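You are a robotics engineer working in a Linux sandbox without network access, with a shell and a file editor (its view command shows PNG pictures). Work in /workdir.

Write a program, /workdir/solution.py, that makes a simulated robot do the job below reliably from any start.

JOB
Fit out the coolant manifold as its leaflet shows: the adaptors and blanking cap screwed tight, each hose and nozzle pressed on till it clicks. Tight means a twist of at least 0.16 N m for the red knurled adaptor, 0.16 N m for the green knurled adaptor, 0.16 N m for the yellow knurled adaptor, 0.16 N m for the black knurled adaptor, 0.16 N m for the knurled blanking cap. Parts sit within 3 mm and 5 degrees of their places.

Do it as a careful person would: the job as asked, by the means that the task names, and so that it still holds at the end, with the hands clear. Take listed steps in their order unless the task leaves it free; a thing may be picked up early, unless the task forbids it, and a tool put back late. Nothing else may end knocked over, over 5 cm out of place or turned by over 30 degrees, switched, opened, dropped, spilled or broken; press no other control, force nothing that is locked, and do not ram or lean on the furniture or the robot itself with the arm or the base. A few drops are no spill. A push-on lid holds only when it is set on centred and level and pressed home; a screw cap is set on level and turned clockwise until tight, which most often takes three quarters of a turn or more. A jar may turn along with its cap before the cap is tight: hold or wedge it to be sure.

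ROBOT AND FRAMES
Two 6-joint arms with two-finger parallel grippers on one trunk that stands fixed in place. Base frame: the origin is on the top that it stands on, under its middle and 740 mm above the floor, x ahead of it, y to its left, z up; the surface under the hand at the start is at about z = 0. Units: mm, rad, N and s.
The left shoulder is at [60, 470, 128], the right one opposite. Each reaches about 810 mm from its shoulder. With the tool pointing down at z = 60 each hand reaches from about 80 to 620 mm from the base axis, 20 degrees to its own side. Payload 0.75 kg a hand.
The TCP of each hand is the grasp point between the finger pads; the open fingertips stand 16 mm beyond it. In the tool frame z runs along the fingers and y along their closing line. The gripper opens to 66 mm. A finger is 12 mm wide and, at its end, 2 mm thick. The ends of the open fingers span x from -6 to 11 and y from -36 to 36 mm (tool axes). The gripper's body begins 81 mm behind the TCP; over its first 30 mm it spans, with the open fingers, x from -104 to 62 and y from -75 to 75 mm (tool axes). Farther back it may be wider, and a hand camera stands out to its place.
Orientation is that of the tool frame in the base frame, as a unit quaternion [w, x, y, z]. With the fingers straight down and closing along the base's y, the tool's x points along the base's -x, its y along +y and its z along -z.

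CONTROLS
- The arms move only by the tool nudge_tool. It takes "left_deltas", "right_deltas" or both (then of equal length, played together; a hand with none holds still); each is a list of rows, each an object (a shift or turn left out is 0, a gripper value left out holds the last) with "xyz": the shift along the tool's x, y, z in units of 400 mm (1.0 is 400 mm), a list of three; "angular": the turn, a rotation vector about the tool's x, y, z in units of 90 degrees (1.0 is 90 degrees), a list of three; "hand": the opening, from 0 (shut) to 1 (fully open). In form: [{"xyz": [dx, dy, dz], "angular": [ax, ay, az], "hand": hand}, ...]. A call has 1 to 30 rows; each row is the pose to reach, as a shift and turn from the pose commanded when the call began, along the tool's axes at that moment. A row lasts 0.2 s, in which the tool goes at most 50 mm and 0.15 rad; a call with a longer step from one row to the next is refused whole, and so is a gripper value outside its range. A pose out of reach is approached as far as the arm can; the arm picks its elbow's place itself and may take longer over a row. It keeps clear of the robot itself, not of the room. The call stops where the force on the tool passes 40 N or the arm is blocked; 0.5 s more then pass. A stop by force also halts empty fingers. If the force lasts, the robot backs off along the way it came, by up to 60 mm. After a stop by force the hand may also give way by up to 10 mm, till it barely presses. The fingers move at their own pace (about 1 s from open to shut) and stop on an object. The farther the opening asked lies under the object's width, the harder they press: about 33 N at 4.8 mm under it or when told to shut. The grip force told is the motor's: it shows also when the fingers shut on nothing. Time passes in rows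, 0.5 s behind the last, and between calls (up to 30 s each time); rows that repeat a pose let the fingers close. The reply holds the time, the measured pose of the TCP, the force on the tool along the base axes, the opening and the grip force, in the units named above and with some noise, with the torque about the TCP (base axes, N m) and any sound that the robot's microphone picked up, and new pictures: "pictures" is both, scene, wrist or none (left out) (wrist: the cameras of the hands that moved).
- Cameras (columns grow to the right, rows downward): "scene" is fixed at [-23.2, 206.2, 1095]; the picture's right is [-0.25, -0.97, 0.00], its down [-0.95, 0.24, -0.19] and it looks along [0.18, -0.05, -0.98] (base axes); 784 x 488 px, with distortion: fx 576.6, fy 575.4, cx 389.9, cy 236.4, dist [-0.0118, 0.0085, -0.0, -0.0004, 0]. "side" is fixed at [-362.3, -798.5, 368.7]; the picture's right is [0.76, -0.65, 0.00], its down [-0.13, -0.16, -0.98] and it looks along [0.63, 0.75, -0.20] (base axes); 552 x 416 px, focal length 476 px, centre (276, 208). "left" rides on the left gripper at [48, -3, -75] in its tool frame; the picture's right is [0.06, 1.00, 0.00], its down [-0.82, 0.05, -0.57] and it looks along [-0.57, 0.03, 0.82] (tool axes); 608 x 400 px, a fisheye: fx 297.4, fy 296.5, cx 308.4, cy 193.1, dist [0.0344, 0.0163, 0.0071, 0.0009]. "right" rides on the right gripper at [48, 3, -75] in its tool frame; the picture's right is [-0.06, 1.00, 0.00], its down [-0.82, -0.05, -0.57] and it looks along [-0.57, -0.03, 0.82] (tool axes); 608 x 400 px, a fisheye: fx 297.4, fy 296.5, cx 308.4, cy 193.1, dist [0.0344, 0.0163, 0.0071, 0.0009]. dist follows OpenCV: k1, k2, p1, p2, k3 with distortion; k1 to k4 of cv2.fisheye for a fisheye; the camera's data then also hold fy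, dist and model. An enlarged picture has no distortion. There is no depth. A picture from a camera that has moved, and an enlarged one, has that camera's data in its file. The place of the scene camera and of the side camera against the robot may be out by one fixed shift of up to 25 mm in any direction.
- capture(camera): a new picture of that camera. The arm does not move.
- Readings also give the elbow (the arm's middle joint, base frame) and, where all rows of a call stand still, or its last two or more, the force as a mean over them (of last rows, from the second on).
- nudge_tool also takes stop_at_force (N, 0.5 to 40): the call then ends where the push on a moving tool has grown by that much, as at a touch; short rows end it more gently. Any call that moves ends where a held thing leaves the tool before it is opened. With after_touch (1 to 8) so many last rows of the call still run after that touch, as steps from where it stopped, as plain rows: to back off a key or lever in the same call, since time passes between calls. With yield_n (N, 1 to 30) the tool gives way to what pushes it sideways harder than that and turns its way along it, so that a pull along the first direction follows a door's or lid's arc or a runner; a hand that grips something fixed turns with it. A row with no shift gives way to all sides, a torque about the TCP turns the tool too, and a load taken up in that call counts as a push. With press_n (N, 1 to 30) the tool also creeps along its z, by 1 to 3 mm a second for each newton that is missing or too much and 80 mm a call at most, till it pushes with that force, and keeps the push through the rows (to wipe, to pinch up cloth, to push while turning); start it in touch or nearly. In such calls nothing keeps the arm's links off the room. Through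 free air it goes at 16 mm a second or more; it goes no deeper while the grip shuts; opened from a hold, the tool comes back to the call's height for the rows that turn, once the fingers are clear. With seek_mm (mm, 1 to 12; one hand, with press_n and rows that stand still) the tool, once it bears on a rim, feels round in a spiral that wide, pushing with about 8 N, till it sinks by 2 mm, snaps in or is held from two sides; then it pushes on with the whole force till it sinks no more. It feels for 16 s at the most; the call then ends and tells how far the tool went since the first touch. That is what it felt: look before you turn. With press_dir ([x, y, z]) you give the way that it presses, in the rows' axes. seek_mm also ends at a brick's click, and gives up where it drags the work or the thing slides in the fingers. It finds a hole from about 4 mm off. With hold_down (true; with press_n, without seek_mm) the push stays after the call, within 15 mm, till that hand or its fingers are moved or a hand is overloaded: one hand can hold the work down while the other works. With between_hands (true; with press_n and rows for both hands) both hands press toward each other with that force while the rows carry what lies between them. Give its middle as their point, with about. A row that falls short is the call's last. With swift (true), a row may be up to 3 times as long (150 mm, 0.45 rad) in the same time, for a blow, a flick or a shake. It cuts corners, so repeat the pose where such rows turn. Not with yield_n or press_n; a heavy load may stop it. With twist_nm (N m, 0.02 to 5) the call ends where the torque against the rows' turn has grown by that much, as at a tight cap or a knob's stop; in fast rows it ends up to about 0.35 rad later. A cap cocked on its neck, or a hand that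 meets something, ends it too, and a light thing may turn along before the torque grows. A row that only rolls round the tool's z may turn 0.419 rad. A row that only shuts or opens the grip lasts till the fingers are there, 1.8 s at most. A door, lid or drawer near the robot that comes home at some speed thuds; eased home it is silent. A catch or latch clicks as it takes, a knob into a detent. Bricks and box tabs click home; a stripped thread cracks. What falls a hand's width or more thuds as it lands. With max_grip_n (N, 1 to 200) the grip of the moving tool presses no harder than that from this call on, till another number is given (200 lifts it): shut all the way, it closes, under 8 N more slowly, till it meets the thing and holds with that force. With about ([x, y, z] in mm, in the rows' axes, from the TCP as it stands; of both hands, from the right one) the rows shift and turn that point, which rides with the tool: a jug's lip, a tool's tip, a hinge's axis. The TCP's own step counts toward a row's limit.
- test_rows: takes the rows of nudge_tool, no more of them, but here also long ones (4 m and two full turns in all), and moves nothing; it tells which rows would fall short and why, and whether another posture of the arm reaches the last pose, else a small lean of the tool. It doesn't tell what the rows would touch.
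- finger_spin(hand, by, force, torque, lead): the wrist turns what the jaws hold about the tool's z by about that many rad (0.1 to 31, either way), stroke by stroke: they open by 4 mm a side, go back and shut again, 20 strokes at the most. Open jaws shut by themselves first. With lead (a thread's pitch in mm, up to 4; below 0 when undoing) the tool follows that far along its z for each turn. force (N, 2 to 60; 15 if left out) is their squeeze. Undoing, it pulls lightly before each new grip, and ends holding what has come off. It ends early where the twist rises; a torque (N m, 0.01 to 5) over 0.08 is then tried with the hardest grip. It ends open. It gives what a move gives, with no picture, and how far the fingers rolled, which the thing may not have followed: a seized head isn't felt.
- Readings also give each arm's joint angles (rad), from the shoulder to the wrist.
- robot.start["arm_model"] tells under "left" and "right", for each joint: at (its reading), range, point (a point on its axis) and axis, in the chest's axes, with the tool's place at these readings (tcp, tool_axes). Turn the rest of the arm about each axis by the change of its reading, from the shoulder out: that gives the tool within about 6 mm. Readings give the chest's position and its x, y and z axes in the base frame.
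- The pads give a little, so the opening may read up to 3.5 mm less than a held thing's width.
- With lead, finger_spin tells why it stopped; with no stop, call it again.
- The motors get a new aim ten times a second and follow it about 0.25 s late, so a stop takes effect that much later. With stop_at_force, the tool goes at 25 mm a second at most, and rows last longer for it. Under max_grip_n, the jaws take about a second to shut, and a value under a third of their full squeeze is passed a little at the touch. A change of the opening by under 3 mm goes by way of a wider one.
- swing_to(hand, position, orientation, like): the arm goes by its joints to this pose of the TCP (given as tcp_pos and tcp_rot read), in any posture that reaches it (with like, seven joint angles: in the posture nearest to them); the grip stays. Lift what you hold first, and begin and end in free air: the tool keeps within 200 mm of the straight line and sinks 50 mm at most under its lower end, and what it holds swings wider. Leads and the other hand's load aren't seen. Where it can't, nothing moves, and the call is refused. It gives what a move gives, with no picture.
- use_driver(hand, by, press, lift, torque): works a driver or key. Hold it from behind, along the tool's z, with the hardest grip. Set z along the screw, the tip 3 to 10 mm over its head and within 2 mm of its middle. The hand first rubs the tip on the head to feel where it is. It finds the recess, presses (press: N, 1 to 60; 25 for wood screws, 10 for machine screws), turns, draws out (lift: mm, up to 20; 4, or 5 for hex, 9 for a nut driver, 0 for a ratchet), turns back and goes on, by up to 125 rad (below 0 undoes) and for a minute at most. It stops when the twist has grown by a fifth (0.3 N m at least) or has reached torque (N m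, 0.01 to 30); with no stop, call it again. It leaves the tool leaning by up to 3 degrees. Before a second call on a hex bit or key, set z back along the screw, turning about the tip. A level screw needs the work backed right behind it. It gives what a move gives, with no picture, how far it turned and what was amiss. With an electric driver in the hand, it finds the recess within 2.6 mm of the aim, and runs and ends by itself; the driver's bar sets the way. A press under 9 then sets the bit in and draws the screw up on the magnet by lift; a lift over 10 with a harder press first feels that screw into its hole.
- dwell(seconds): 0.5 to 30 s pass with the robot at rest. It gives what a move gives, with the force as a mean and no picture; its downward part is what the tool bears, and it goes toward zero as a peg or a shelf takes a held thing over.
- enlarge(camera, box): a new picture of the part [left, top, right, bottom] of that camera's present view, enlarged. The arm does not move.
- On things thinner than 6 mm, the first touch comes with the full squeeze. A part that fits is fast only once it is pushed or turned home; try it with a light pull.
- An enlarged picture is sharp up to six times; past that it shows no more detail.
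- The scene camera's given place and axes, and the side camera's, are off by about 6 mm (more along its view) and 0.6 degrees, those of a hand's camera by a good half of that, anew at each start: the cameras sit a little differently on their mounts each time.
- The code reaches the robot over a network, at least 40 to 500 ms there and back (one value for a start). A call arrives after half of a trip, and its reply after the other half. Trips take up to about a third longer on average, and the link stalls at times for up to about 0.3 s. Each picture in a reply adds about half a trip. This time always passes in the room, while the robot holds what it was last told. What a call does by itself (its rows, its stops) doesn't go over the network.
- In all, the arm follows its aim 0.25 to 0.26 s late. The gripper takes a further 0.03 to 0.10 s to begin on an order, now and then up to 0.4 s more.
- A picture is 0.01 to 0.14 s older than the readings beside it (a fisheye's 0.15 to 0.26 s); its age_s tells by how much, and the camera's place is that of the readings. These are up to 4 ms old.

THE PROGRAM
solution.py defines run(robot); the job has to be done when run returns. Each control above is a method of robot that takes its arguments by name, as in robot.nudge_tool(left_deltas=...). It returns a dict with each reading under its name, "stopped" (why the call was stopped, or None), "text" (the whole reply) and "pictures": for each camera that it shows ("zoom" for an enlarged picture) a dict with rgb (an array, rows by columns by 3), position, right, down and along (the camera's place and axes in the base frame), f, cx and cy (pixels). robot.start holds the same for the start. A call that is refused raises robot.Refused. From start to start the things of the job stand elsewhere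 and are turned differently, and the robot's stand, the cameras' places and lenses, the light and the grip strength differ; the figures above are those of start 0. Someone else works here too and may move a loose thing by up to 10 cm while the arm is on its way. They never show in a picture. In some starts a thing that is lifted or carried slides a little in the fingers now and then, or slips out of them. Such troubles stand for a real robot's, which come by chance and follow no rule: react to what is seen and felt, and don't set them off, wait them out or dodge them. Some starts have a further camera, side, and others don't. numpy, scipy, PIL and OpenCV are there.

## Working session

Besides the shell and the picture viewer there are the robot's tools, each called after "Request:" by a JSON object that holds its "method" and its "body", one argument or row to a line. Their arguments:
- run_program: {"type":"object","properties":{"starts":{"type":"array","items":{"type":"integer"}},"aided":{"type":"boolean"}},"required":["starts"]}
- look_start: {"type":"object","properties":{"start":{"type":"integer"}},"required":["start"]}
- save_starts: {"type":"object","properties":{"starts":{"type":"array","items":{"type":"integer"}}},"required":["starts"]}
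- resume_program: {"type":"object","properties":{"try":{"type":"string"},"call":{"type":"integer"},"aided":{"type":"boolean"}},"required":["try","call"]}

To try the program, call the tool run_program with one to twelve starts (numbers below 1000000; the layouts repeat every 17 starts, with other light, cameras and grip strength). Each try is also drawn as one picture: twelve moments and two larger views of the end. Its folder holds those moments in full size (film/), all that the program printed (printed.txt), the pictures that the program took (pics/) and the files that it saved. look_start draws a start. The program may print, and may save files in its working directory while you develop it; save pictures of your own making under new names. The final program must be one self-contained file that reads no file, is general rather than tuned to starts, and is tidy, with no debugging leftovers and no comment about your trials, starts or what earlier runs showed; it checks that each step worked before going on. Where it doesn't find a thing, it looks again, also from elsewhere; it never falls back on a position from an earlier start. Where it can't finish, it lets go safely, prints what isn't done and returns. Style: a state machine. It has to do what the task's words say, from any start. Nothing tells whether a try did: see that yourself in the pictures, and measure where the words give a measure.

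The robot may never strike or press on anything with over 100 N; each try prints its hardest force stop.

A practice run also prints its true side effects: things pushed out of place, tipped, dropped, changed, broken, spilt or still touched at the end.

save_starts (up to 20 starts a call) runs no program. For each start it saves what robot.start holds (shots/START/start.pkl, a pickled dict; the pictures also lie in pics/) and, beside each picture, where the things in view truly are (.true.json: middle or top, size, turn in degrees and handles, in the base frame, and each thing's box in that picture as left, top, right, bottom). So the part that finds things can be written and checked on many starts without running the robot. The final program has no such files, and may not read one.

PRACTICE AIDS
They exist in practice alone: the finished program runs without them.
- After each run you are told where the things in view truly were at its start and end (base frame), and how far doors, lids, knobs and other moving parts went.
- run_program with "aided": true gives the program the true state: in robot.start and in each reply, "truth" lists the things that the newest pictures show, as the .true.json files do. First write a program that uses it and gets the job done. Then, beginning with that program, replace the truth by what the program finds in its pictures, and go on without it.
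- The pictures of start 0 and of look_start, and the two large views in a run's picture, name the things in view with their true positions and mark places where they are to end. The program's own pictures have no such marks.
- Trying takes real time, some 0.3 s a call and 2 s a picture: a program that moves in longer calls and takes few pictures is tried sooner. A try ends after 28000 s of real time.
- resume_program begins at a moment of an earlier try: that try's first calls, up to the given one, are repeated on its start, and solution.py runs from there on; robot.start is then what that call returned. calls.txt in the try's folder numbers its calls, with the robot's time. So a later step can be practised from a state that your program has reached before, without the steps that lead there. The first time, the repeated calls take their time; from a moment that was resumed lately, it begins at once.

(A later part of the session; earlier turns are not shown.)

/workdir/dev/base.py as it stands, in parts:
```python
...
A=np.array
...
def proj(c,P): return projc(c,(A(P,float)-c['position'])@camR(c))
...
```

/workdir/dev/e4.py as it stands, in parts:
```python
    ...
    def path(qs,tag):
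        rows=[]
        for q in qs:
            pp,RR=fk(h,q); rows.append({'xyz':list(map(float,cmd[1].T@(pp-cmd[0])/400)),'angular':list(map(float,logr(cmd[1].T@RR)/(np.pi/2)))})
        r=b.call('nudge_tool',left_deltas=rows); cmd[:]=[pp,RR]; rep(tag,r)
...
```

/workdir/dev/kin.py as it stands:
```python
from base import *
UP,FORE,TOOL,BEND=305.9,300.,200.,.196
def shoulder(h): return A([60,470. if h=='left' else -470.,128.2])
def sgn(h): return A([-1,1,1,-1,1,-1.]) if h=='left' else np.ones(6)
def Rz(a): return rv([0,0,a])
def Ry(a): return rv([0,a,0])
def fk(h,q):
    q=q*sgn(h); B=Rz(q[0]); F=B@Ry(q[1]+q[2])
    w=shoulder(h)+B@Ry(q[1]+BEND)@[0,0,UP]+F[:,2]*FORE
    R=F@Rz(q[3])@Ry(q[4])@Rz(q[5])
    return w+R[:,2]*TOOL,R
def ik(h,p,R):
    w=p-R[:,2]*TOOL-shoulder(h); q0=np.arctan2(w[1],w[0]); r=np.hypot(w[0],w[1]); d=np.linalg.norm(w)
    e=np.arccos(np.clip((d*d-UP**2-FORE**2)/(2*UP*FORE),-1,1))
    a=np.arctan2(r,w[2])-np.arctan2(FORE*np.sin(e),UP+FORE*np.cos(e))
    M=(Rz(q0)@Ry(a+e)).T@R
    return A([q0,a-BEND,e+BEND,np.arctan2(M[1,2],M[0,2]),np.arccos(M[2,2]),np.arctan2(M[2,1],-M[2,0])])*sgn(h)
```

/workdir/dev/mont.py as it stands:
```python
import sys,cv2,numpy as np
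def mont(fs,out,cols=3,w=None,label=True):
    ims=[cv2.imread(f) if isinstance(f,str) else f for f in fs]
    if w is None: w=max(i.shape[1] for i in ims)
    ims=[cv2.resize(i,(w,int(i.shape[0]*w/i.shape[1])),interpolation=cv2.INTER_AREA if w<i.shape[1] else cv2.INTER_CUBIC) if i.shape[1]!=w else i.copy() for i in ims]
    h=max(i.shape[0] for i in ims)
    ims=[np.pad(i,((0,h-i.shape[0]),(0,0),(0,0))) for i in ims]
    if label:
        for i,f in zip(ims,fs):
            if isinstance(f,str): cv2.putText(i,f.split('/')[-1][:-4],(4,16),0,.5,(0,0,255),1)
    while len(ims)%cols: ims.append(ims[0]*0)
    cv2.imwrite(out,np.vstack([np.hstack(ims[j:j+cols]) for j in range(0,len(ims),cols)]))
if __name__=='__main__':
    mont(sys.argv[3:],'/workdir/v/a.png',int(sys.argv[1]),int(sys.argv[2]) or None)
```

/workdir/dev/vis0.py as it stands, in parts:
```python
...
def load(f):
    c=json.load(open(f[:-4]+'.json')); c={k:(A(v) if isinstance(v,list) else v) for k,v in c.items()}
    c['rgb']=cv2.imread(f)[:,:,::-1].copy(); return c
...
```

Request:
{"method": "run_program", "body": {
  "starts": [17,18,19,20,21,22,23,24,25,26,27,28],
  "aided": true
}}

```text
start 17: the program ran to its end; ended at 67 s after 27 calls; force stops 0; side effects: none; picture: runs/008_start17/film.png
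truly, at the start (base frame, mm): red knurled adaptor middle [390.0, 36.0, 16.0], turned -17.0 degrees; longest hose middle [355.0, -122.0, 60.0], turned -84.0 degrees; cone nozzle middle [147.0, 130.0, 18.0], turned -60.0 degrees; green knurled adaptor middle [91.0, -11.0, 16.0], turned 137.0 degrees; medium hose middle [98.0, -179.0, 30.0], turned -158.0 degrees; needle nozzle middle [353.0, 103.0, 25.0], turned -22.0 degrees; yellow knurled adaptor middle [299.0, 389.0, 16.0], turned -40.0 degrees; short hose middle [346.0, 185.0, 22.0], turned -151.0 degrees; flare nozzle middle [68.0, 105.0, 18.0], turned 118.0 degrees; black knurled adaptor middle [139.0, 54.0, 16.0], turned 32.0 degrees; long hose middle [310.0, 119.0, 39.0], turned -96.0 degrees; stub nozzle middle [251.0, -263.0, 12.0], turned -170.0 degrees; knurled blanking cap middle [90.0, 309.0, 9.0], turned 55.0 degrees; wheel arbor middle [355.0, -335.0, 104.0], turned -90.0 degrees; knurled nut middle [355.0, -415.0, 20.0], turned -90.0 degrees; wheel pack leaflet middle [529.0, -560.0, 133.0], turned -90.0 degrees
truly, at the end (base frame, mm): red knurled adaptor middle [390.0, 36.0, 16.0], turned -17.0 degrees; longest hose middle [355.0, -122.0, 60.0], turned -84.0 degrees; cone nozzle middle [147.0, 130.0, 18.0], turned -60.0 degrees; green knurled adaptor middle [91.0, -11.0, 16.0], turned 137.0 degrees; medium hose middle [98.0, -179.0, 30.0], turned -158.0 degrees; needle nozzle middle [353.0, 103.0, 25.0], turned -22.0 degrees; yellow knurled adaptor middle [299.0, 389.0, 16.0], turned -40.0 degrees; short hose middle [346.0, 185.0, 22.0], turned -151.0 degrees; flare nozzle middle [68.0, 105.0, 18.0], turned 118.0 degrees; black knurled adaptor middle [139.0, 54.0, 16.0], turned 32.0 degrees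; long hose middle [310.0, 119.0, 39.0], turned -96.0 degrees; stub nozzle middle [251.0, -263.0, 12.0], turned -170.0 degrees; knurled blanking cap middle [90.0, 309.0, 9.0], turned 55.0 degrees; hose board middle [269.0, -161.0, 10.0], turned -84.0 degrees; red spacer middle [190.0, -335.0, 21.0], turned -90.0 degrees; black spacer middle [275.0, -335.0, 24.0], turned -90.0 degrees

start 18: the program ran to its end; ended at 63 s after 30 calls; force stops 0; side effects: none; picture: runs/008_start18/film.png
truly, at the start (base frame, mm): red knurled adaptor middle [400.0, 58.0, 16.0], turned 116.0 degrees; longest hose middle [483.0, -158.0, 60.0], turned -87.0 degrees; cone nozzle middle [477.0, -34.0, 18.0], turned -128.0 degrees; green knurled adaptor middle [510.0, 317.0, 16.0], turned -80.0 degrees; medium hose middle [247.0, -4.0, 30.0], turned -37.0 degrees; needle nozzle middle [354.0, -290.0, 25.0], turned -144.0 degrees; yellow knurled adaptor middle [504.0, 29.0, 16.0], turned -86.0 degrees; short hose middle [297.0, -191.0, 34.0], turned 125.0 degrees; flare nozzle middle [447.0, 55.0, 18.0], turned 11.0 degrees; black knurled adaptor middle [241.0, 149.0, 16.0], turned 175.0 degrees; long hose middle [421.0, -92.0, 10.0], turned -178.0 degrees; stub nozzle middle [275.0, -297.0, 12.0], turned 33.0 degrees; knurled blanking cap middle [168.0, 248.0, 9.0], turned 67.0 degrees; wheel arbor middle [455.0, -385.0, 104.0], turned -90.0 degrees; brass bush middle [375.0, -465.0, 26.0], turned -90.0 degrees; knurled nut middle [455.0, -465.0, 20.0], turned -90.0 degrees
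truly, at the end (base frame, mm): red knurled adaptor middle [400.0, 58.0, 16.0], turned 116.0 degrees; longest hose middle [483.0, -158.0, 60.0], turned -87.0 degrees; cone nozzle middle [477.0, -34.0, 18.0], turned -128.0 degrees; green knurled adaptor middle [510.0, 317.0, 16.0], turned -80.0 degrees; medium hose middle [247.0, -4.0, 30.0], turned -37.0 degrees; needle nozzle middle [354.0, -290.0, 25.0], turned -144.0 degrees; yellow knurled adaptor middle [504.0, 29.0, 16.0], turned -86.0 degrees; short hose middle [297.0, -191.0, 34.0], turned 125.0 degrees; flare nozzle middle [447.0, 55.0, 18.0], turned 11.0 degrees; black knurled adaptor middle [241.0, 149.0, 16.0], turned 175.0 degrees; long hose middle [421.0, -92.0, 10.0], turned -178.0 degrees; stub nozzle middle [275.0, -297.0, 12.0], turned 33.0 degrees; knurled blanking cap middle [168.0, 248.0, 9.0], turned 67.0 degrees; hose board middle [394.0, -192.0, 10.0], turned -87.0 degrees; address label middle [238.0, 650.0, 75.0], turned -90.0 degrees; red spacer middle [290.0, -385.0, 21.0], turned -90.0 degrees

start 19: the program ran to its end; ended at 78 s after 26 calls; force stops 0; side effects: none; picture: runs/008_start19/film.png
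truly, at the start (base frame, mm): red knurled adaptor middle [334.0, 344.0, 16.0], turned -76.0 degrees; longest hose middle [452.0, -210.0, 60.0], turned -94.0 degrees; cone nozzle middle [251.0, -72.0, 18.0], turned 135.0 degrees; green knurled adaptor middle [458.0, 35.0, 16.0], turned -23.0 degrees; medium hose middle [177.0, -225.0, 30.0], turned -131.0 degrees; needle nozzle middle [475.0, -282.0, 37.0], turned 143.0 degrees; yellow knurled adaptor middle [266.0, 112.0, 16.0], turned -97.0 degrees; short hose middle [270.0, -119.0, 22.0], turned -50.0 degrees; flare nozzle middle [488.0, 98.0, 18.0], turned -127.0 degrees; black knurled adaptor middle [180.0, -67.0, 16.0], turned -166.0 degrees; long hose middle [507.0, -93.0, 39.0], turned 161.0 degrees; stub nozzle middle [371.0, -16.0, 12.0], turned -19.0 degrees; knurled blanking cap middle [298.0, 237.0, 21.0], turned -96.0 degrees; wheel arbor middle [455.0, -385.0, 104.0], turned -90.0 degrees; brass bush middle [375.0, -465.0, 26.0], turned -90.0 degrees; knurled nut middle [455.0, -465.0, 20.0], turned -90.0 degrees
truly, at the end (base frame, mm): red knurled adaptor middle [334.0, 344.0, 16.0], turned -76.0 degrees; longest hose middle [452.0, -210.0, 60.0], turned -94.0 degrees; cone nozzle middle [251.0, -72.0, 18.0], turned 135.0 degrees; green knurled adaptor middle [458.0, 35.0, 16.0], turned -23.0 degrees; medium hose middle [177.0, -225.0, 30.0], turned -131.0 degrees; needle nozzle middle [475.0, -282.0, 37.0], turned 143.0 degrees; yellow knurled adaptor middle [266.0, 112.0, 16.0], turned -97.0 degrees; short hose middle [270.0, -119.0, 22.0], turned -50.0 degrees; flare nozzle middle [488.0, 98.0, 18.0], turned -127.0 degrees; black knurled adaptor middle [180.0, -67.0, 16.0], turned -166.0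 degrees; long hose middle [507.0, -93.0, 39.0], turned 161.0 degrees; stub nozzle middle [371.0, -16.0, 12.0], turned -19.0 degrees; knurled blanking cap middle [298.0, 237.0, 21.0], turned -96.0 degrees; hose board middle [360.0, -234.0, 10.0], turned -94.0 degrees; address label middle [238.0, 650.0, 75.0], turned -90.0 degrees; red spacer middle [290.0, -385.0, 21.0], turned -90.0 degrees

start 20: the program ran to its end; ended at 64 s after 26 calls; force stops 0; side effects: none; picture: runs/008_start20/film.png
truly, at the start (base frame, mm): red knurled adaptor middle [469.0, 50.0, 16.0], turned -74.0 degrees; longest hose middle [460.0, -147.0, 60.0], turned -82.0 degrees; cone nozzle middle [421.0, -65.0, 18.0], turned 126.0 degrees; green knurled adaptor middle [398.0, 366.0, 16.0], turned -35.0 degrees; medium hose middle [275.0, -282.0, 30.0], turned 103.0 degrees; needle nozzle middle [203.0, -141.0, 25.0], turned -142.0 degrees; yellow knurled adaptor middle [214.0, 335.0, 16.0], turned 36.0 degrees; short hose middle [535.0, -248.0, 22.0], turned -35.0 degrees; flare nozzle middle [191.0, -199.0, 18.0], turned -112.0 degrees; black knurled adaptor middle [165.0, -30.0, 16.0], turned -137.0 degrees; long hose middle [465.0, -61.0, 39.0], turned 121.0 degrees; stub nozzle middle [378.0, 57.0, 12.0], turned -66.0 degrees; knurled blanking cap middle [206.0, 178.0, 9.0], turned -18.0 degrees; brass bush middle [375.0, -465.0, 26.0], turned -90.0 degrees; knurled nut middle [455.0, -465.0, 20.0], turned -90.0 degrees; wheel arbor middle [455.0, -385.0, 104.0], turned -90.0 degrees
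truly, at the end (base frame, mm): red knurled adaptor middle [469.0, 50.0, 16.0], turned -74.0 degrees; longest hose middle [460.0, -147.0, 60.0], turned -82.0 degrees; cone nozzle middle [421.0, -65.0, 18.0], turned 126.0 degrees; green knurled adaptor middle [398.0, 366.0, 16.0], turned -35.0 degrees; medium hose middle [275.0, -282.0, 30.0], turned 103.0 degrees; needle nozzle middle [203.0, -141.0, 25.0], turned -142.0 degrees; yellow knurled adaptor middle [214.0, 335.0, 16.0], turned 36.0 degrees; short hose middle [535.0, -248.0, 22.0], turned -35.0 degrees; flare nozzle middle [191.0, -199.0, 18.0], turned -112.0 degrees; black knurled adaptor middle [165.0, -30.0, 16.0], turned -137.0 degrees; long hose middle [465.0, -61.0, 39.0], turned 121.0 degrees; stub nozzle middle [378.0, 57.0, 12.0], turned -66.0 degrees; knurled blanking cap middle [206.0, 178.0, 9.0], turned -18.0 degrees; hose board middle [375.0, -189.0, 10.0], turned -82.0 degrees; address label middle [238.0, 650.0, 75.0], turned -90.0 degrees; red spacer middle [290.0, -385.0, 21.0], turned -90.0 degrees

start 21: the program ran to its end; ended at 69 s after 25 calls; force stops 0; side effects: none; picture: runs/008_start21/film.png
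truly, at the start (base frame, mm): red knurled adaptor middle [363.0, 338.0, 28.0], turned -31.0 degrees; longest hose middle [455.0, -158.0, 60.0], turned -90.0 degrees; cone nozzle middle [427.0, -263.0, 18.0], turned -32.0 degrees; green knurled adaptor middle [412.0, 90.0, 16.0], turned 125.0 degrees; medium hose middle [350.0, -180.0, 42.0], turned -103.0 degrees; needle nozzle middle [477.0, 10.0, 25.0], turned -9.0 degrees; yellow knurled adaptor middle [270.0, 120.0, 16.0], turned -92.0 degrees; short hose middle [247.0, -48.0, 22.0], turned 66.0 degrees; flare nozzle middle [176.0, -205.0, 18.0], turned 87.0 degrees; black knurled adaptor middle [260.0, 18.0, 16.0], turned -46.0 degrees; long hose middle [516.0, -224.0, 39.0], turned -102.0 degrees; stub nozzle middle [394.0, -2.0, 12.0], turned 9.0 degrees; knurled blanking cap middle [198.0, 172.0, 9.0], turned -33.0 degrees; wheel arbor middle [455.0, -385.0, 104.0], turned -90.0 degrees; brass bush middle [375.0, -465.0, 26.0], turned -90.0 degrees; knurled nut middle [455.0, -465.0, 20.0], turned -90.0 degrees
truly, at the end (base frame, mm): red knurled adaptor middle [363.0, 338.0, 28.0], turned -31.0 degrees; longest hose middle [455.0, -158.0, 60.0], turned -90.0 degrees; cone nozzle middle [427.0, -263.0, 18.0], turned -32.0 degrees; green knurled adaptor middle [412.0, 90.0, 16.0], turned 125.0 degrees; medium hose middle [350.0, -180.0, 42.0], turned -103.0 degrees; needle nozzle middle [477.0, 10.0, 25.0], turned -9.0 degrees; yellow knurled adaptor middle [270.0, 120.0, 16.0], turned -92.0 degrees; short hose middle [247.0, -48.0, 22.0], turned 66.0 degrees; flare nozzle middle [176.0, -205.0, 18.0], turned 87.0 degrees; black knurled adaptor middle [260.0, 18.0, 16.0], turned -46.0 degrees;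 long hose middle [516.0, -224.0, 39.0], turned -102.0 degrees; stub nozzle middle [394.0, -2.0, 12.0], turned 9.0 degrees; knurled blanking cap middle [198.0, 172.0, 9.0], turned -33.0 degrees; hose board middle [365.0, -188.0, 10.0], turned -90.0 degrees; address label middle [238.0, 650.0, 75.0], turned -90.0 degrees; red spacer middle [290.0, -385.0, 21.0], turned -90.0 degrees

start 22: the program ran to its end; ended at 71 s after 26 calls; force stops 0; side effects: none; picture: runs/008_start22/film.png
truly, at the start (base frame, mm): red knurled adaptor middle [180.0, -31.0, 16.0], turned 19.0 degrees; longest hose middle [369.0, -126.0, 60.0], turned -87.0 degrees; cone nozzle middle [481.0, -232.0, 18.0], turned -171.0 degrees; green knurled adaptor middle [270.0, 383.0, 16.0], turned -107.0 degrees; medium hose middle [450.0, 9.0, 30.0], turned 29.0 degrees; needle nozzle middle [292.0, 103.0, 25.0], turned -14.0 degrees; yellow knurled adaptor middle [465.0, 133.0, 16.0], turned -59.0 degrees; short hose middle [237.0, 144.0, 22.0], turned 83.0 degrees; flare nozzle middle [414.0, 89.0, 18.0], turned 130.0 degrees; black knurled adaptor middle [225.0, 188.0, 16.0], turned -36.0 degrees; long hose middle [227.0, 55.0, 39.0], turned -53.0 degrees; stub nozzle middle [214.0, -249.0, 11.0], turned 14.0 degrees; knurled blanking cap middle [173.0, 207.0, 9.0], turned 150.0 degrees; brass bush middle [375.0, -415.0, 26.0], turned -90.0 degrees; wheel arbor middle [455.0, -335.0, 104.0], turned -90.0 degrees; knurled nut middle [455.0, -415.0, 20.0], turned -90.0 degrees
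truly, at the end (base frame, mm): red knurled adaptor middle [180.0, -31.0, 16.0], turned 19.0 degrees; longest hose middle [369.0, -126.0, 60.0], turned -87.0 degrees; cone nozzle middle [481.0, -232.0, 18.0], turned -171.0 degrees; green knurled adaptor middle [270.0, 383.0, 16.0], turned -107.0 degrees; medium hose middle [450.0, 9.0, 30.0], turned 29.0 degrees; needle nozzle middle [292.0, 103.0, 25.0], turned -14.0 degrees; yellow knurled adaptor middle [465.0, 133.0, 16.0], turned -59.0 degrees; short hose middle [237.0, 144.0, 22.0], turned 83.0 degrees; flare nozzle middle [414.0, 89.0, 18.0], turned 130.0 degrees; black knurled adaptor middle [225.0, 188.0, 16.0], turned -36.0 degrees; long hose middle [227.0, 55.0, 39.0], turned -53.0 degrees; stub nozzle middle [214.0, -249.0, 11.0], turned 14.0 degrees; knurled blanking cap middle [173.0, 207.0, 9.0], turned 150.0 degrees; hose board middle [280.0, -160.0, 10.0], turned -87.0 degrees; red spacer middle [290.0, -335.0, 21.0], turned -90.0 degrees; black spacer middle [375.0, -335.0, 24.0], turned -90.0 degrees

start 23: the program ran to its end; ended at 66 s after 31 calls; force stops 0; side effects: none; picture: runs/008_start23/film.png
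truly, at the start (base frame, mm): red knurled adaptor middle [246.0, 184.0, 28.0], turned -59.0 degrees; longest hose middle [419.0, -170.0, 60.0], turned -90.0 degrees; cone nozzle middle [436.0, -99.0, 18.0], turned 34.0 degrees; green knurled adaptor middle [174.0, -25.0, 16.0], turned -50.0 degrees; medium hose middle [279.0, -292.0, 30.0], turned -6.0 degrees; needle nozzle middle [299.0, 51.0, 25.0], turned 142.0 degrees; yellow knurled adaptor middle [460.0, 66.0, 16.0], turned -173.0 degrees; short hose middle [452.0, -38.0, 22.0], turned -99.0 degrees; flare nozzle middle [323.0, -133.0, 27.0], turned 42.0 degrees; black knurled adaptor middle [302.0, 368.0, 16.0], turned 135.0 degrees; long hose middle [498.0, -138.0, 39.0], turned -179.0 degrees; stub nozzle middle [276.0, -7.0, 12.0], turned 108.0 degrees; knurled blanking cap middle [468.0, 6.0, 9.0], turned 24.0 degrees; hose board middle [329.0, -200.0, 10.0], turned -90.0 degrees; fittings board middle [302.0, 242.0, 9.0], turned -87.0 degrees; coolant header leaflet middle [599.0, 153.0, 133.0], turned -89.0 degrees
truly, at the end (base frame, mm): red knurled adaptor middle [246.0, 184.0, 28.0], turned -59.0 degrees; longest hose middle [419.0, -170.0, 60.0], turned -90.0 degrees; cone nozzle middle [436.0, -99.0, 18.0], turned 34.0 degrees; green knurled adaptor middle [174.0, -25.0, 16.0], turned -50.0 degrees; medium hose middle [279.0, -292.0, 30.0], turned -6.0 degrees; needle nozzle middle [299.0, 51.0, 25.0], turned 142.0 degrees; yellow knurled adaptor middle [460.0, 66.0, 16.0], turned -173.0 degrees; short hose middle [452.0, -38.0, 22.0], turned -99.0 degrees; flare nozzle middle [323.0, -133.0, 27.0], turned 42.0 degrees; black knurled adaptor middle [302.0, 368.0, 16.0], turned 135.0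 degrees; long hose middle [498.0, -138.0, 39.0], turned -179.0 degrees; stub nozzle middle [276.0, -7.0, 12.0], turned 108.0 degrees; knurled blanking cap middle [468.0, 6.0, 9.0], turned 24.0 degrees; hose board middle [329.0, -200.0, 10.0], turned -90.0 degrees; address label middle [238.0, 650.0, 75.0], turned -90.0 degrees; label feeder middle [286.0, 650.0, 38.0], turned -90.0 degrees

start 24: the program ran to its end; ended at 70 s after 27 calls; force stops 0; side effects: none; picture: runs/008_start24/film.png
truly, at the start (base frame, mm): red knurled adaptor middle [428.0, -50.0, 16.0], turned -91.0 degrees; longest hose middle [425.0, -196.0, 60.0], turned -93.0 degrees; cone nozzle middle [409.0, 17.0, 18.0], turned 8.0 degrees; green knurled adaptor middle [239.0, 324.0, 16.0], turned 122.0 degrees; medium hose middle [434.0, 87.0, 30.0], turned -74.0 degrees; needle nozzle middle [424.0, -98.0, 25.0], turned 14.0 degrees; yellow knurled adaptor middle [296.0, 172.0, 16.0], turned -85.0 degrees; short hose middle [117.0, -248.0, 22.0], turned -117.0 degrees; flare nozzle middle [452.0, -298.0, 18.0], turned -134.0 degrees; black knurled adaptor middle [401.0, 299.0, 28.0], turned 45.0 degrees; long hose middle [367.0, -101.0, 39.0], turned -54.0 degrees; stub nozzle middle [122.0, -60.0, 12.0], turned 36.0 degrees; knurled blanking cap middle [377.0, 359.0, 9.0], turned 31.0 degrees; wheel arbor middle [405.0, -385.0, 104.0], turned -90.0 degrees; knurled nut middle [405.0, -465.0, 20.0], turned -90.0 degrees; brass bush middle [325.0, -465.0, 26.0], turned -90.0 degrees
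truly, at the end (base frame, mm): red knurled adaptor middle [428.0, -50.0, 16.0], turned -91.0 degrees; longest hose middle [425.0, -196.0, 60.0], turned -93.0 degrees; cone nozzle middle [409.0, 17.0, 18.0], turned 8.0 degrees; green knurled adaptor middle [239.0, 324.0, 16.0], turned 122.0 degrees; medium hose middle [434.0, 87.0, 30.0], turned -74.0 degrees; needle nozzle middle [424.0, -98.0, 25.0], turned 14.0 degrees; yellow knurled adaptor middle [296.0, 172.0, 16.0], turned -85.0 degrees; short hose middle [117.0, -248.0, 22.0], turned -117.0 degrees; flare nozzle middle [452.0, -298.0, 18.0], turned -134.0 degrees; black knurled adaptor middle [401.0, 299.0, 28.0], turned 45.0 degrees; long hose middle [367.0, -101.0, 39.0], turned -54.0 degrees; stub nozzle middle [122.0, -60.0, 12.0], turned 36.0 degrees; knurled blanking cap middle [377.0, 359.0, 9.0], turned 31.0 degrees; hose board middle [333.0, -221.0, 10.0], turned -93.0 degrees; red spacer middle [240.0, -385.0, 21.0], turned -90.0 degrees; address label middle [188.0, 650.0, 75.0], turned -90.0 degrees

start 25: the program ran to its end; ended at 66 s after 25 calls; force stops 0; side effects: none; picture: runs/008_start25/film.png
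truly, at the start (base frame, mm): red knurled adaptor middle [460.0, 287.0, 28.0], turned -162.0 degrees; longest hose middle [336.0, -186.0, 60.0], turned -83.0 degrees; cone nozzle middle [244.0, -106.0, 18.0], turned -117.0 degrees; green knurled adaptor middle [240.0, 66.0, 16.0], turned -35.0 degrees; medium hose middle [181.0, -307.0, 30.0], turned 31.0 degrees; needle nozzle middle [373.0, -23.0, 25.0], turned -102.0 degrees; yellow knurled adaptor middle [162.0, 45.0, 16.0], turned -35.0 degrees; short hose middle [492.0, -33.0, 22.0], turned -139.0 degrees; flare nozzle middle [451.0, 118.0, 18.0], turned -173.0 degrees; black knurled adaptor middle [234.0, 369.0, 16.0], turned 68.0 degrees; long hose middle [374.0, -131.0, 39.0], turned 2.0 degrees; stub nozzle middle [480.0, -291.0, 12.0], turned 162.0 degrees; knurled blanking cap middle [379.0, 142.0, 12.0], turned 43.0 degrees; wheel arbor middle [455.0, -385.0, 104.0], turned -90.0 degrees; brass bush middle [375.0, -465.0, 26.0], turned -90.0 degrees; knurled nut middle [455.0, -465.0, 20.0], turned -90.0 degrees
truly, at the end (base frame, mm): red knurled adaptor middle [460.0, 287.0, 28.0], turned -162.0 degrees; longest hose middle [336.0, -186.0, 60.0], turned -83.0 degrees; cone nozzle middle [244.0, -106.0, 18.0], turned -117.0 degrees; green knurled adaptor middle [240.0, 66.0, 16.0], turned -35.0 degrees; medium hose middle [181.0, -307.0, 30.0], turned 31.0 degrees; needle nozzle middle [373.0, -23.0, 25.0], turned -102.0 degrees; yellow knurled adaptor middle [162.0, 45.0, 16.0], turned -35.0 degrees; short hose middle [492.0, -33.0, 22.0], turned -139.0 degrees; flare nozzle middle [451.0, 118.0, 18.0], turned -173.0 degrees; black knurled adaptor middle [234.0, 369.0, 16.0], turned 68.0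 degrees; long hose middle [374.0, -131.0, 39.0], turned 2.0 degrees; stub nozzle middle [480.0, -291.0, 12.0], turned 162.0 degrees; knurled blanking cap middle [379.0, 142.0, 12.0], turned 43.0 degrees; hose board middle [250.0, -227.0, 10.0], turned -83.0 degrees; address label middle [238.0, 650.0, 75.0], turned -90.0 degrees; red spacer middle [290.0, -385.0, 21.0], turned -90.0 degrees

start 26: the program ran to its end; ended at 68 s after 25 calls; force stops 0; side effects: none; picture: runs/008_start26/film.png
truly, at the start (base frame, mm): red knurled adaptor middle [334.0, 281.0, 28.0], turned 96.0 degrees; longest hose middle [369.0, -143.0, 60.0], turned -90.0 degrees; cone nozzle middle [247.0, -164.0, 30.0], turned -32.0 degrees; green knurled adaptor middle [442.0, 194.0, 16.0], turned 5.0 degrees; medium hose middle [431.0, -187.0, 10.0], turned 92.0 degrees; needle nozzle middle [370.0, 84.0, 25.0], turned -39.0 degrees; yellow knurled adaptor middle [129.0, 239.0, 16.0], turned 63.0 degrees; short hose middle [292.0, -261.0, 22.0], turned -141.0 degrees; flare nozzle middle [143.0, -156.0, 18.0], turned 153.0 degrees; black knurled adaptor middle [348.0, 4.0, 16.0], turned -67.0 degrees; long hose middle [231.0, -70.0, 39.0], turned -118.0 degrees; stub nozzle middle [98.0, -214.0, 11.0], turned 69.0 degrees; knurled blanking cap middle [226.0, 51.0, 9.0], turned -108.0 degrees; wheel arbor middle [405.0, -335.0, 104.0], turned -90.0 degrees; knurled nut middle [405.0, -415.0, 20.0], turned -90.0 degrees; brass bush middle [325.0, -415.0, 26.0], turned -90.0 degrees
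truly, at the end (base frame, mm): red knurled adaptor middle [334.0, 281.0, 28.0], turned 96.0 degrees; longest hose middle [369.0, -143.0, 60.0], turned -90.0 degrees; cone nozzle middle [247.0, -164.0, 30.0], turned -32.0 degrees; green knurled adaptor middle [442.0, 194.0, 16.0], turned 5.0 degrees; medium hose middle [431.0, -187.0, 10.0], turned 92.0 degrees; needle nozzle middle [370.0, 84.0, 25.0], turned -39.0 degrees; yellow knurled adaptor middle [129.0, 239.0, 16.0], turned 63.0 degrees; short hose middle [292.0, -261.0, 22.0], turned -141.0 degrees; flare nozzle middle [143.0, -156.0, 18.0], turned 153.0 degrees; black knurled adaptor middle [348.0, 4.0, 16.0], turned -67.0 degrees; long hose middle [231.0, -70.0, 39.0], turned -118.0 degrees; stub nozzle middle [98.0, -214.0, 11.0], turned 69.0 degrees; knurled blanking cap middle [226.0, 51.0, 9.0], turned -108.0 degrees; hose board middle [279.0, -173.0, 10.0], turned -90.0 degrees; red spacer middle [240.0, -335.0, 21.0], turned -90.0 degrees; black spacer middle [325.0, -335.0, 24.0], turned -90.0 degrees

start 27: the program ran to its end; ended at 65 s after 25 calls; force stops 0; side effects: none; picture: runs/008_start27/film.png
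truly, at the start (base frame, mm): red knurled adaptor middle [514.0, 276.0, 16.0], turned 116.0 degrees; longest hose middle [440.0, -175.0, 60.0], turned -90.0 degrees; cone nozzle middle [530.0, -233.0, 9.0], turned 101.0 degrees; green knurled adaptor middle [184.0, 251.0, 16.0], turned 90.0 degrees; medium hose middle [423.0, 68.0, 30.0], turned -148.0 degrees; needle nozzle middle [442.0, -46.0, 25.0], turned 53.0 degrees; yellow knurled adaptor middle [216.0, 245.0, 13.0], turned 91.0 degrees; short hose middle [191.0, 70.0, 22.0], turned 111.0 degrees; flare nozzle middle [458.0, -300.0, 18.0], turned 99.0 degrees; black knurled adaptor middle [459.0, 166.0, 16.0], turned 88.0 degrees; long hose middle [287.0, -296.0, 39.0], turned 62.0 degrees; stub nozzle middle [210.0, -224.0, 12.0], turned -34.0 degrees; knurled blanking cap middle [192.0, -7.0, 9.0], turned 110.0 degrees; wheel arbor middle [455.0, -385.0, 104.0], turned -90.0 degrees; brass bush middle [375.0, -465.0, 26.0], turned -90.0 degrees; knurled nut middle [455.0, -465.0, 20.0], turned -90.0 degrees
truly, at the end (base frame, mm): red knurled adaptor middle [514.0, 276.0, 16.0], turned 116.0 degrees; longest hose middle [440.0, -175.0, 60.0], turned -90.0 degrees; cone nozzle middle [530.0, -233.0, 9.0], turned 101.0 degrees; green knurled adaptor middle [184.0, 251.0, 16.0], turned 90.0 degrees; medium hose middle [423.0, 68.0, 30.0], turned -148.0 degrees; needle nozzle middle [442.0, -46.0, 25.0], turned 53.0 degrees; yellow knurled adaptor middle [216.0, 245.0, 13.0], turned 91.0 degrees; short hose middle [191.0, 70.0, 22.0], turned 111.0 degrees; flare nozzle middle [458.0, -300.0, 18.0], turned 99.0 degrees; black knurled adaptor middle [459.0, 166.0, 16.0], turned 88.0 degrees; long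 hose middle [287.0, -296.0, 39.0], turned 62.0 degrees; stub nozzle middle [210.0, -224.0, 12.0], turned -34.0 degrees; knurled blanking cap middle [192.0, -7.0, 9.0], turned 110.0 degrees; hose board middle [350.0, -205.0, 10.0], turned -90.0 degrees; address label middle [238.0, 650.0, 75.0], turned -90.0 degrees; red spacer middle [290.0, -385.0, 21.0], turned -90.0 degrees

start 28: the program ran to its end; ended at 66 s after 25 calls; force stops 0; side effects: none; picture: runs/008_start28/film.png
truly, at the start (base frame, mm): red knurled adaptor middle [386.0, 118.0, 16.0], turned -56.0 degrees; longest hose middle [397.0, -108.0, 60.0], turned -84.0 degrees; cone nozzle middle [370.0, -29.0, 18.0], turned -66.0 degrees; green knurled adaptor middle [123.0, 202.0, 16.0], turned 27.0 degrees; medium hose middle [173.0, -29.0, 30.0], turned -77.0 degrees; needle nozzle middle [172.0, 49.0, 25.0], turned -5.0 degrees; yellow knurled adaptor middle [131.0, 321.0, 16.0], turned 113.0 degrees; short hose middle [434.0, 110.0, 22.0], turned -77.0 degrees; flare nozzle middle [208.0, 246.0, 18.0], turned -26.0 degrees; black knurled adaptor middle [319.0, 190.0, 16.0], turned -108.0 degrees; long hose middle [430.0, 40.0, 39.0], turned 161.0 degrees; stub nozzle middle [333.0, 89.0, 12.0], turned -176.0 degrees; knurled blanking cap middle [386.0, 22.0, 9.0], turned -173.0 degrees; knurled nut middle [405.0, -365.0, 20.0], turned -90.0 degrees; wheel pack leaflet middle [579.0, -510.0, 133.0], turned -90.0 degrees; brass bush middle [325.0, -365.0, 26.0], turned -90.0 degrees
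truly, at the end (base frame, mm): red knurled adaptor middle [386.0, 118.0, 16.0], turned -56.0 degrees; longest hose middle [397.0, -108.0, 60.0], turned -84.0 degrees; cone nozzle middle [370.0, -29.0, 18.0], turned -66.0 degrees; green knurled adaptor middle [123.0, 202.0, 16.0], turned 27.0 degrees; medium hose middle [173.0, -29.0, 30.0], turned -77.0 degrees; needle nozzle middle [172.0, 49.0, 25.0], turned -5.0 degrees; yellow knurled adaptor middle [131.0, 321.0, 16.0], turned 113.0 degrees; short hose middle [434.0, 110.0, 22.0], turned -77.0 degrees; flare nozzle middle [208.0, 246.0, 18.0], turned -26.0 degrees; black knurled adaptor middle [319.0, 190.0, 16.0], turned -108.0 degrees; long hose middle [430.0, 40.0, 39.0], turned 161.0 degrees; stub nozzle middle [333.0, 89.0, 12.0], turned -176.0 degrees; knurled blanking cap middle [386.0, 22.0, 9.0], turned -173.0 degrees; red spacer middle [240.0, -285.0, 21.0], turned -90.0 degrees; hose board middle [310.0, -146.0, 10.0], turned -84.0 degrees; black spacer middle [325.0, -285.0, 24.0], turned -90.0 degrees
```

Request:
{"method": "run_program", "body": {
  "starts": [29,30,31,32,33],
  "aided": true
}}

```text
start 29: the program ran to its end; ended at 63 s after 27 calls; force stops 0; side effects: none; picture: runs/009_start29/film.png
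truly, at the start (base frame, mm): red knurled adaptor middle [389.0, 143.0, 13.0], turned -163.0 degrees; longest hose middle [440.0, -175.0, 60.0], turned -90.0 degrees; cone nozzle middle [208.0, -149.0, 18.0], turned -143.0 degrees; green knurled adaptor middle [444.0, 226.0, 28.0], turned 89.0 degrees; medium hose middle [413.0, -282.0, 30.0], turned 125.0 degrees; needle nozzle middle [181.0, -51.0, 25.0], turned 46.0 degrees; yellow knurled adaptor middle [206.0, 68.0, 16.0], turned -136.0 degrees; short hose middle [203.0, -218.0, 10.0], turned -78.0 degrees; flare nozzle middle [499.0, -221.0, 18.0], turned 65.0 degrees; black knurled adaptor middle [173.0, 316.0, 16.0], turned -178.0 degrees; long hose middle [222.0, -56.0, 39.0], turned 15.0 degrees; stub nozzle middle [178.0, -206.0, 12.0], turned 131.0 degrees; knurled blanking cap middle [367.0, 345.0, 9.0], turned -99.0 degrees; wheel arbor middle [455.0, -385.0, 104.0], turned -90.0 degrees; brass bush middle [375.0, -465.0, 26.0], turned -90.0 degrees; knurled nut middle [455.0, -465.0, 20.0], turned -90.0 degrees
truly, at the end (base frame, mm): red knurled adaptor middle [389.0, 143.0, 13.0], turned -163.0 degrees; longest hose middle [440.0, -175.0, 60.0], turned -90.0 degrees; cone nozzle middle [208.0, -149.0, 18.0], turned -143.0 degrees; green knurled adaptor middle [444.0, 226.0, 28.0], turned 89.0 degrees; medium hose middle [413.0, -282.0, 30.0], turned 125.0 degrees; needle nozzle middle [181.0, -51.0, 25.0], turned 46.0 degrees; yellow knurled adaptor middle [206.0, 68.0, 16.0], turned -136.0 degrees; short hose middle [203.0, -218.0, 10.0], turned -78.0 degrees; flare nozzle middle [499.0, -221.0, 18.0], turned 65.0 degrees; black knurled adaptor middle [173.0, 316.0, 16.0], turned -178.0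 degrees; long hose middle [222.0, -56.0, 39.0], turned 15.0 degrees; stub nozzle middle [178.0, -206.0, 12.0], turned 131.0 degrees; knurled blanking cap middle [367.0, 345.0, 9.0], turned -99.0 degrees; hose board middle [350.0, -205.0, 10.0], turned -90.0 degrees; address label middle [238.0, 650.0, 75.0], turned -90.0 degrees; red spacer middle [290.0, -385.0, 21.0], turned -90.0 degrees

start 30: the program ran to its end; ended at 74 s after 28 calls; force stops 0; side effects: none; picture: runs/009_start30/film.png
truly, at the start (base frame, mm): red knurled adaptor middle [222.0, -34.0, 16.0], turned -57.0 degrees; longest hose middle [444.0, -208.0, 60.0], turned -98.0 degrees; cone nozzle middle [433.0, -41.0, 18.0], turned 14.0 degrees; green knurled adaptor middle [495.0, 54.0, 16.0], turned 56.0 degrees; medium hose middle [278.0, -207.0, 42.0], turned 68.0 degrees; needle nozzle middle [537.0, -219.0, 8.0], turned 131.0 degrees; yellow knurled adaptor middle [164.0, 65.0, 16.0], turned 154.0 degrees; short hose middle [474.0, -3.0, 22.0], turned -160.0 degrees; flare nozzle middle [269.0, -113.0, 18.0], turned -152.0 degrees; black knurled adaptor middle [325.0, 309.0, 20.0], turned 57.0 degrees; long hose middle [213.0, 20.0, 39.0], turned -158.0 degrees; stub nozzle middle [166.0, -175.0, 12.0], turned 102.0 degrees; knurled blanking cap middle [416.0, 2.0, 9.0], turned 59.0 degrees; fittings board middle [362.0, 229.0, 9.0], turned -96.0 degrees; hose board middle [351.0, -226.0, 10.0], turned -98.0 degrees; coolant header leaflet middle [629.0, 20.0, 133.0], turned -90.0 degrees
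truly, at the end (base frame, mm): red knurled adaptor middle [222.0, -34.0, 16.0], turned -57.0 degrees; longest hose middle [444.0, -208.0, 60.0], turned -98.0 degrees; cone nozzle middle [433.0, -41.0, 18.0], turned 14.0 degrees; green knurled adaptor middle [495.0, 54.0, 16.0], turned 56.0 degrees; medium hose middle [278.0, -207.0, 42.0], turned 68.0 degrees; needle nozzle middle [537.0, -219.0, 8.0], turned 131.0 degrees; yellow knurled adaptor middle [164.0, 65.0, 16.0], turned 154.0 degrees; short hose middle [474.0, -3.0, 22.0], turned -160.0 degrees; flare nozzle middle [269.0, -113.0, 18.0], turned -152.0 degrees; black knurled adaptor middle [325.0, 309.0, 20.0], turned 57.0 degrees; long hose middle [213.0, 20.0, 39.0], turned -158.0 degrees; stub nozzle middle [166.0, -175.0, 12.0], turned 102.0 degrees; knurled blanking cap middle [416.0, 2.0, 9.0], turned 59.0 degrees; hose board middle [351.0, -226.0, 10.0], turned -98.0 degrees; address label middle [238.0, 650.0, 75.0], turned -90.0 degrees; red spacer middle [290.0, -385.0, 21.0], turned -90.0 degrees

start 31: the program ran to its end; ended at 65 s after 25 calls; force stops 0; side effects: none; picture: runs/009_start31/film.png
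truly, at the start (base frame, mm): red knurled adaptor middle [497.0, 15.0, 16.0], turned 81.0 degrees; longest hose middle [440.0, -125.0, 60.0], turned -90.0 degrees; cone nozzle middle [489.0, -141.0, 18.0], turned -53.0 degrees; green knurled adaptor middle [438.0, 382.0, 16.0], turned -109.0 degrees; medium hose middle [244.0, -44.0, 30.0], turned -126.0 degrees; needle nozzle middle [214.0, -270.0, 25.0], turned 128.0 degrees; yellow knurled adaptor middle [369.0, 142.0, 16.0], turned -64.0 degrees; short hose middle [347.0, -236.0, 22.0], turned 40.0 degrees; flare nozzle middle [294.0, 184.0, 18.0], turned 85.0 degrees; black knurled adaptor middle [430.0, 95.0, 16.0], turned 180.0 degrees; long hose middle [502.0, -71.0, 39.0], turned -84.0 degrees; stub nozzle middle [361.0, -85.0, 12.0], turned 118.0 degrees; knurled blanking cap middle [272.0, 116.0, 9.0], turned -176.0 degrees; brass bush middle [375.0, -415.0, 26.0], turned -90.0 degrees; wheel arbor middle [455.0, -335.0, 104.0], turned -90.0 degrees; knurled nut middle [455.0, -415.0, 20.0], turned -90.0 degrees
truly, at the end (base frame, mm): red knurled adaptor middle [497.0, 15.0, 16.0], turned 81.0 degrees; longest hose middle [440.0, -125.0, 60.0], turned -90.0 degrees; cone nozzle middle [489.0, -141.0, 18.0], turned -53.0 degrees; green knurled adaptor middle [438.0, 382.0, 16.0], turned -109.0 degrees; medium hose middle [244.0, -44.0, 30.0], turned -126.0 degrees; needle nozzle middle [214.0, -270.0, 25.0], turned 128.0 degrees; yellow knurled adaptor middle [369.0, 142.0, 16.0], turned -64.0 degrees; short hose middle [347.0, -236.0, 22.0], turned 40.0 degrees; flare nozzle middle [294.0, 184.0, 18.0], turned 85.0 degrees; black knurled adaptor middle [430.0, 95.0, 16.0], turned 180.0 degrees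; long hose middle [502.0, -71.0, 39.0], turned -84.0 degrees; stub nozzle middle [361.0, -85.0, 12.0], turned 118.0 degrees; knurled blanking cap middle [272.0, 116.0, 9.0], turned -176.0 degrees; hose board middle [350.0, -155.0, 10.0], turned -90.0 degrees; red spacer middle [290.0, -335.0, 21.0], turned -90.0 degrees; black spacer middle [375.0, -335.0, 24.0], turned -90.0 degrees

start 32: the program ran to its end; ended at 63 s after 25 calls; force stops 0; side effects: none; picture: runs/009_start32/film.png
truly, at the start (base frame, mm): red knurled adaptor middle [181.0, 39.0, 16.0], turned -54.0 degrees; longest hose middle [440.0, -75.0, 60.0], turned -90.0 degrees; cone nozzle middle [256.0, 213.0, 18.0], turned -174.0 degrees; green knurled adaptor middle [461.0, 185.0, 16.0], turned 154.0 degrees; medium hose middle [162.0, -62.0, 30.0], turned -9.0 degrees; needle nozzle middle [227.0, 0.0, 25.0], turned 166.0 degrees; yellow knurled adaptor middle [162.0, 193.0, 16.0], turned -155.0 degrees; short hose middle [307.0, -159.0, 34.0], turned -121.0 degrees; flare nozzle middle [206.0, 121.0, 18.0], turned 104.0 degrees; black knurled adaptor middle [296.0, 250.0, 16.0], turned -168.0 degrees; long hose middle [255.0, -184.0, 39.0], turned 170.0 degrees; stub nozzle middle [241.0, -107.0, 24.0], turned 47.0 degrees; knurled blanking cap middle [401.0, 219.0, 9.0], turned -59.0 degrees; brass bush middle [375.0, -365.0, 26.0], turned -90.0 degrees; knurled nut middle [455.0, -365.0, 20.0], turned -90.0 degrees; wheel arbor middle [455.0, -285.0, 104.0], turned -90.0 degrees
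truly, at the end (base frame, mm): red knurled adaptor middle [181.0, 39.0, 16.0], turned -54.0 degrees; longest hose middle [440.0, -75.0, 60.0], turned -90.0 degrees; cone nozzle middle [256.0, 213.0, 18.0], turned -174.0 degrees; green knurled adaptor middle [461.0, 185.0, 16.0], turned 154.0 degrees; medium hose middle [162.0, -62.0, 30.0], turned -9.0 degrees; needle nozzle middle [227.0, 0.0, 25.0], turned 166.0 degrees; yellow knurled adaptor middle [162.0, 193.0, 16.0], turned -155.0 degrees; short hose middle [307.0, -159.0, 34.0], turned -121.0 degrees; flare nozzle middle [206.0, 121.0, 18.0], turned 104.0 degrees; black knurled adaptor middle [296.0, 250.0, 16.0], turned -168.0 degrees; long hose middle [255.0, -184.0, 39.0], turned 170.0 degrees; stub nozzle middle [241.0, -107.0, 24.0], turned 47.0 degrees; knurled blanking cap middle [401.0, 219.0, 9.0], turned -59.0 degrees; red spacer middle [290.0, -285.0, 21.0], turned -90.0 degrees; hose board middle [350.0, -105.0, 10.0], turned -90.0 degrees; black spacer middle [375.0, -285.0, 24.0], turned -90.0 degrees

start 33: the program ran to its end; ended at 66 s after 25 calls; force stops 0; side effects: none; picture: runs/009_start33/film.png
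truly, at the start (base frame, mm): red knurled adaptor middle [262.0, -75.0, 16.0], turned -81.0 degrees; longest hose middle [399.0, -177.0, 60.0], turned -82.0 degrees; cone nozzle middle [472.0, -296.0, 18.0], turned 31.0 degrees; green knurled adaptor middle [230.0, 92.0, 16.0], turned -109.0 degrees; medium hose middle [385.0, -225.0, 42.0], turned -68.0 degrees; needle nozzle middle [189.0, -61.0, 25.0], turned -19.0 degrees; yellow knurled adaptor middle [298.0, 54.0, 16.0], turned -24.0 degrees; short hose middle [183.0, 76.0, 22.0], turned -26.0 degrees; flare nozzle middle [402.0, 143.0, 18.0], turned 151.0 degrees; black knurled adaptor middle [198.0, 188.0, 16.0], turned 99.0 degrees; long hose middle [412.0, -115.0, 39.0], turned -84.0 degrees; stub nozzle middle [505.0, -104.0, 12.0], turned 8.0 degrees; knurled blanking cap middle [412.0, -43.0, 9.0], turned 50.0 degrees; hose board middle [314.0, -219.0, 10.0], turned -82.0 degrees; fittings board middle [350.0, 245.0, 9.0], turned -90.0 degrees; coolant header leaflet middle [629.0, 20.0, 133.0], turned -90.0 degrees
truly, at the end (base frame, mm): red knurled adaptor middle [262.0, -75.0, 16.0], turned -81.0 degrees; longest hose middle [399.0, -177.0, 60.0], turned -82.0 degrees; cone nozzle middle [472.0, -296.0, 18.0], turned 31.0 degrees; green knurled adaptor middle [230.0, 92.0, 16.0], turned -109.0 degrees; medium hose middle [385.0, -225.0, 42.0], turned -68.0 degrees; needle nozzle middle [189.0, -61.0, 25.0], turned -19.0 degrees; yellow knurled adaptor middle [298.0, 54.0, 16.0], turned -24.0 degrees; short hose middle [183.0, 76.0, 22.0], turned -26.0 degrees; flare nozzle middle [402.0, 143.0, 18.0], turned 151.0 degrees; black knurled adaptor middle [198.0, 188.0, 16.0], turned 99.0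 degrees; long hose middle [412.0, -115.0, 39.0], turned -84.0 degrees; stub nozzle middle [505.0, -104.0, 12.0], turned 8.0 degrees; knurled blanking cap middle [412.0, -43.0, 9.0], turned 50.0 degrees; hose board middle [314.0, -219.0, 10.0], turned -82.0 degrees; address label middle [238.0, 650.0, 75.0], turned -90.0 degrees; red spacer middle [290.0, -385.0, 21.0], turned -90.0 degrees
```

```bash
cd /workdir; ls runs/*/rec.pkl | wc -l; df -h . | tail -1
```

```text
17
/dev/vda        252G  2.1G   80G   3% /
```

```bash
cd /workdir
python3 - <<'E'
import sys; sys.path.insert(0,'dev')
from vis0 import *
ims=[]
for f in sorted(glob.glob('runs/00[89]*/rec.pkl')):
    st,rec=pickle.load(open(f,'rb'))
    T=[c for k,c,_ in rec if k=='tile']
    print(f[5:16],len(T),{round(c['f']) for c in T},T[0]['rgb'].shape,end=' | ')
    cx,cy=max(c['cx'] for c in T),max(c['cy'] for c in T)
    W=int(max(cx-c['cx'] for c in T))+784; H=int(max(cy-c['cy'] for c in T))+488
    im=np.zeros((H,W,3),np.uint8)
    for c in T:
        M=A([[1,0,cx-c['cx']],[0,1,cy-c['cy']]]); cv2.warpAffine(c['rgb'],M,(W,H),im,borderMode=cv2.BORDER_TRANSPARENT)
    c=dict(T[0],cx=cx,cy=cy)
    xs,ys=np.arange(660,0,-2.2),np.arange(470,-500,-2.5)
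    P=np.stack([*np.meshgrid(xs,ys,indexing='ij'),np.zeros((len(xs),len(ys)))],-1)
    o=cv2.remap(cv2.GaussianBlur(im,(0,0),1),proj(c,P).astype(np.float32),None,cv2.INTER_LINEAR)[:,:,::-1].copy(); cv2.putText(o,f[14:16],(5,290),0,.7,(0,0,255),2); ims.append(o)
mont(ims,'v/a.png',4)
E
```

```text
008_start17 6 {1603, 1604, 1605, 1606} (488, 784, 3) | 008_start18 9 {1689, 1690, 1692, 1687} (488, 784, 3) | 008_start19 4 {1227, 1228, 1229} (488, 784, 3) | 008_start20 4 {1433, 1435} (488, 784, 3) | 008_start21 4 {1541, 1543} (488, 784, 3) | 008_start22 4 {1372, 1375} (488, 784, 3) | 008_start23 9 {1718, 1719, 1721, 1722, 1723, 1724} (488, 784, 3) | 008_start24 6 {1528, 1529, 1531, 1532, 1533, 1535} (488, 784, 3) | 008_start25 4 {1752, 1753, 1755} (488, 784, 3) | 008_start26 4 {1224, 1220, 1222, 1223} (488, 784, 3) | 008_start27 4 {1753, 1754, 1755} (488, 784, 3) | 008_start28 4 {1536, 1537, 1533, 1535} (488, 784, 3) | 009_start29 6 {1664, 1665, 1662, 1663} (488, 784, 3) | 009_start30 6 {1394, 1395, 1396, 1397, 1398} (488, 784, 3) | 009_start31 4 {1752, 1754, 1755} (488, 784, 3) | 009_start32 4 {1512, 1510, 1511} (488, 784, 3) | 009_start33 4 {1752, 1753, 1754, 1755} (488, 784, 3) | 
```

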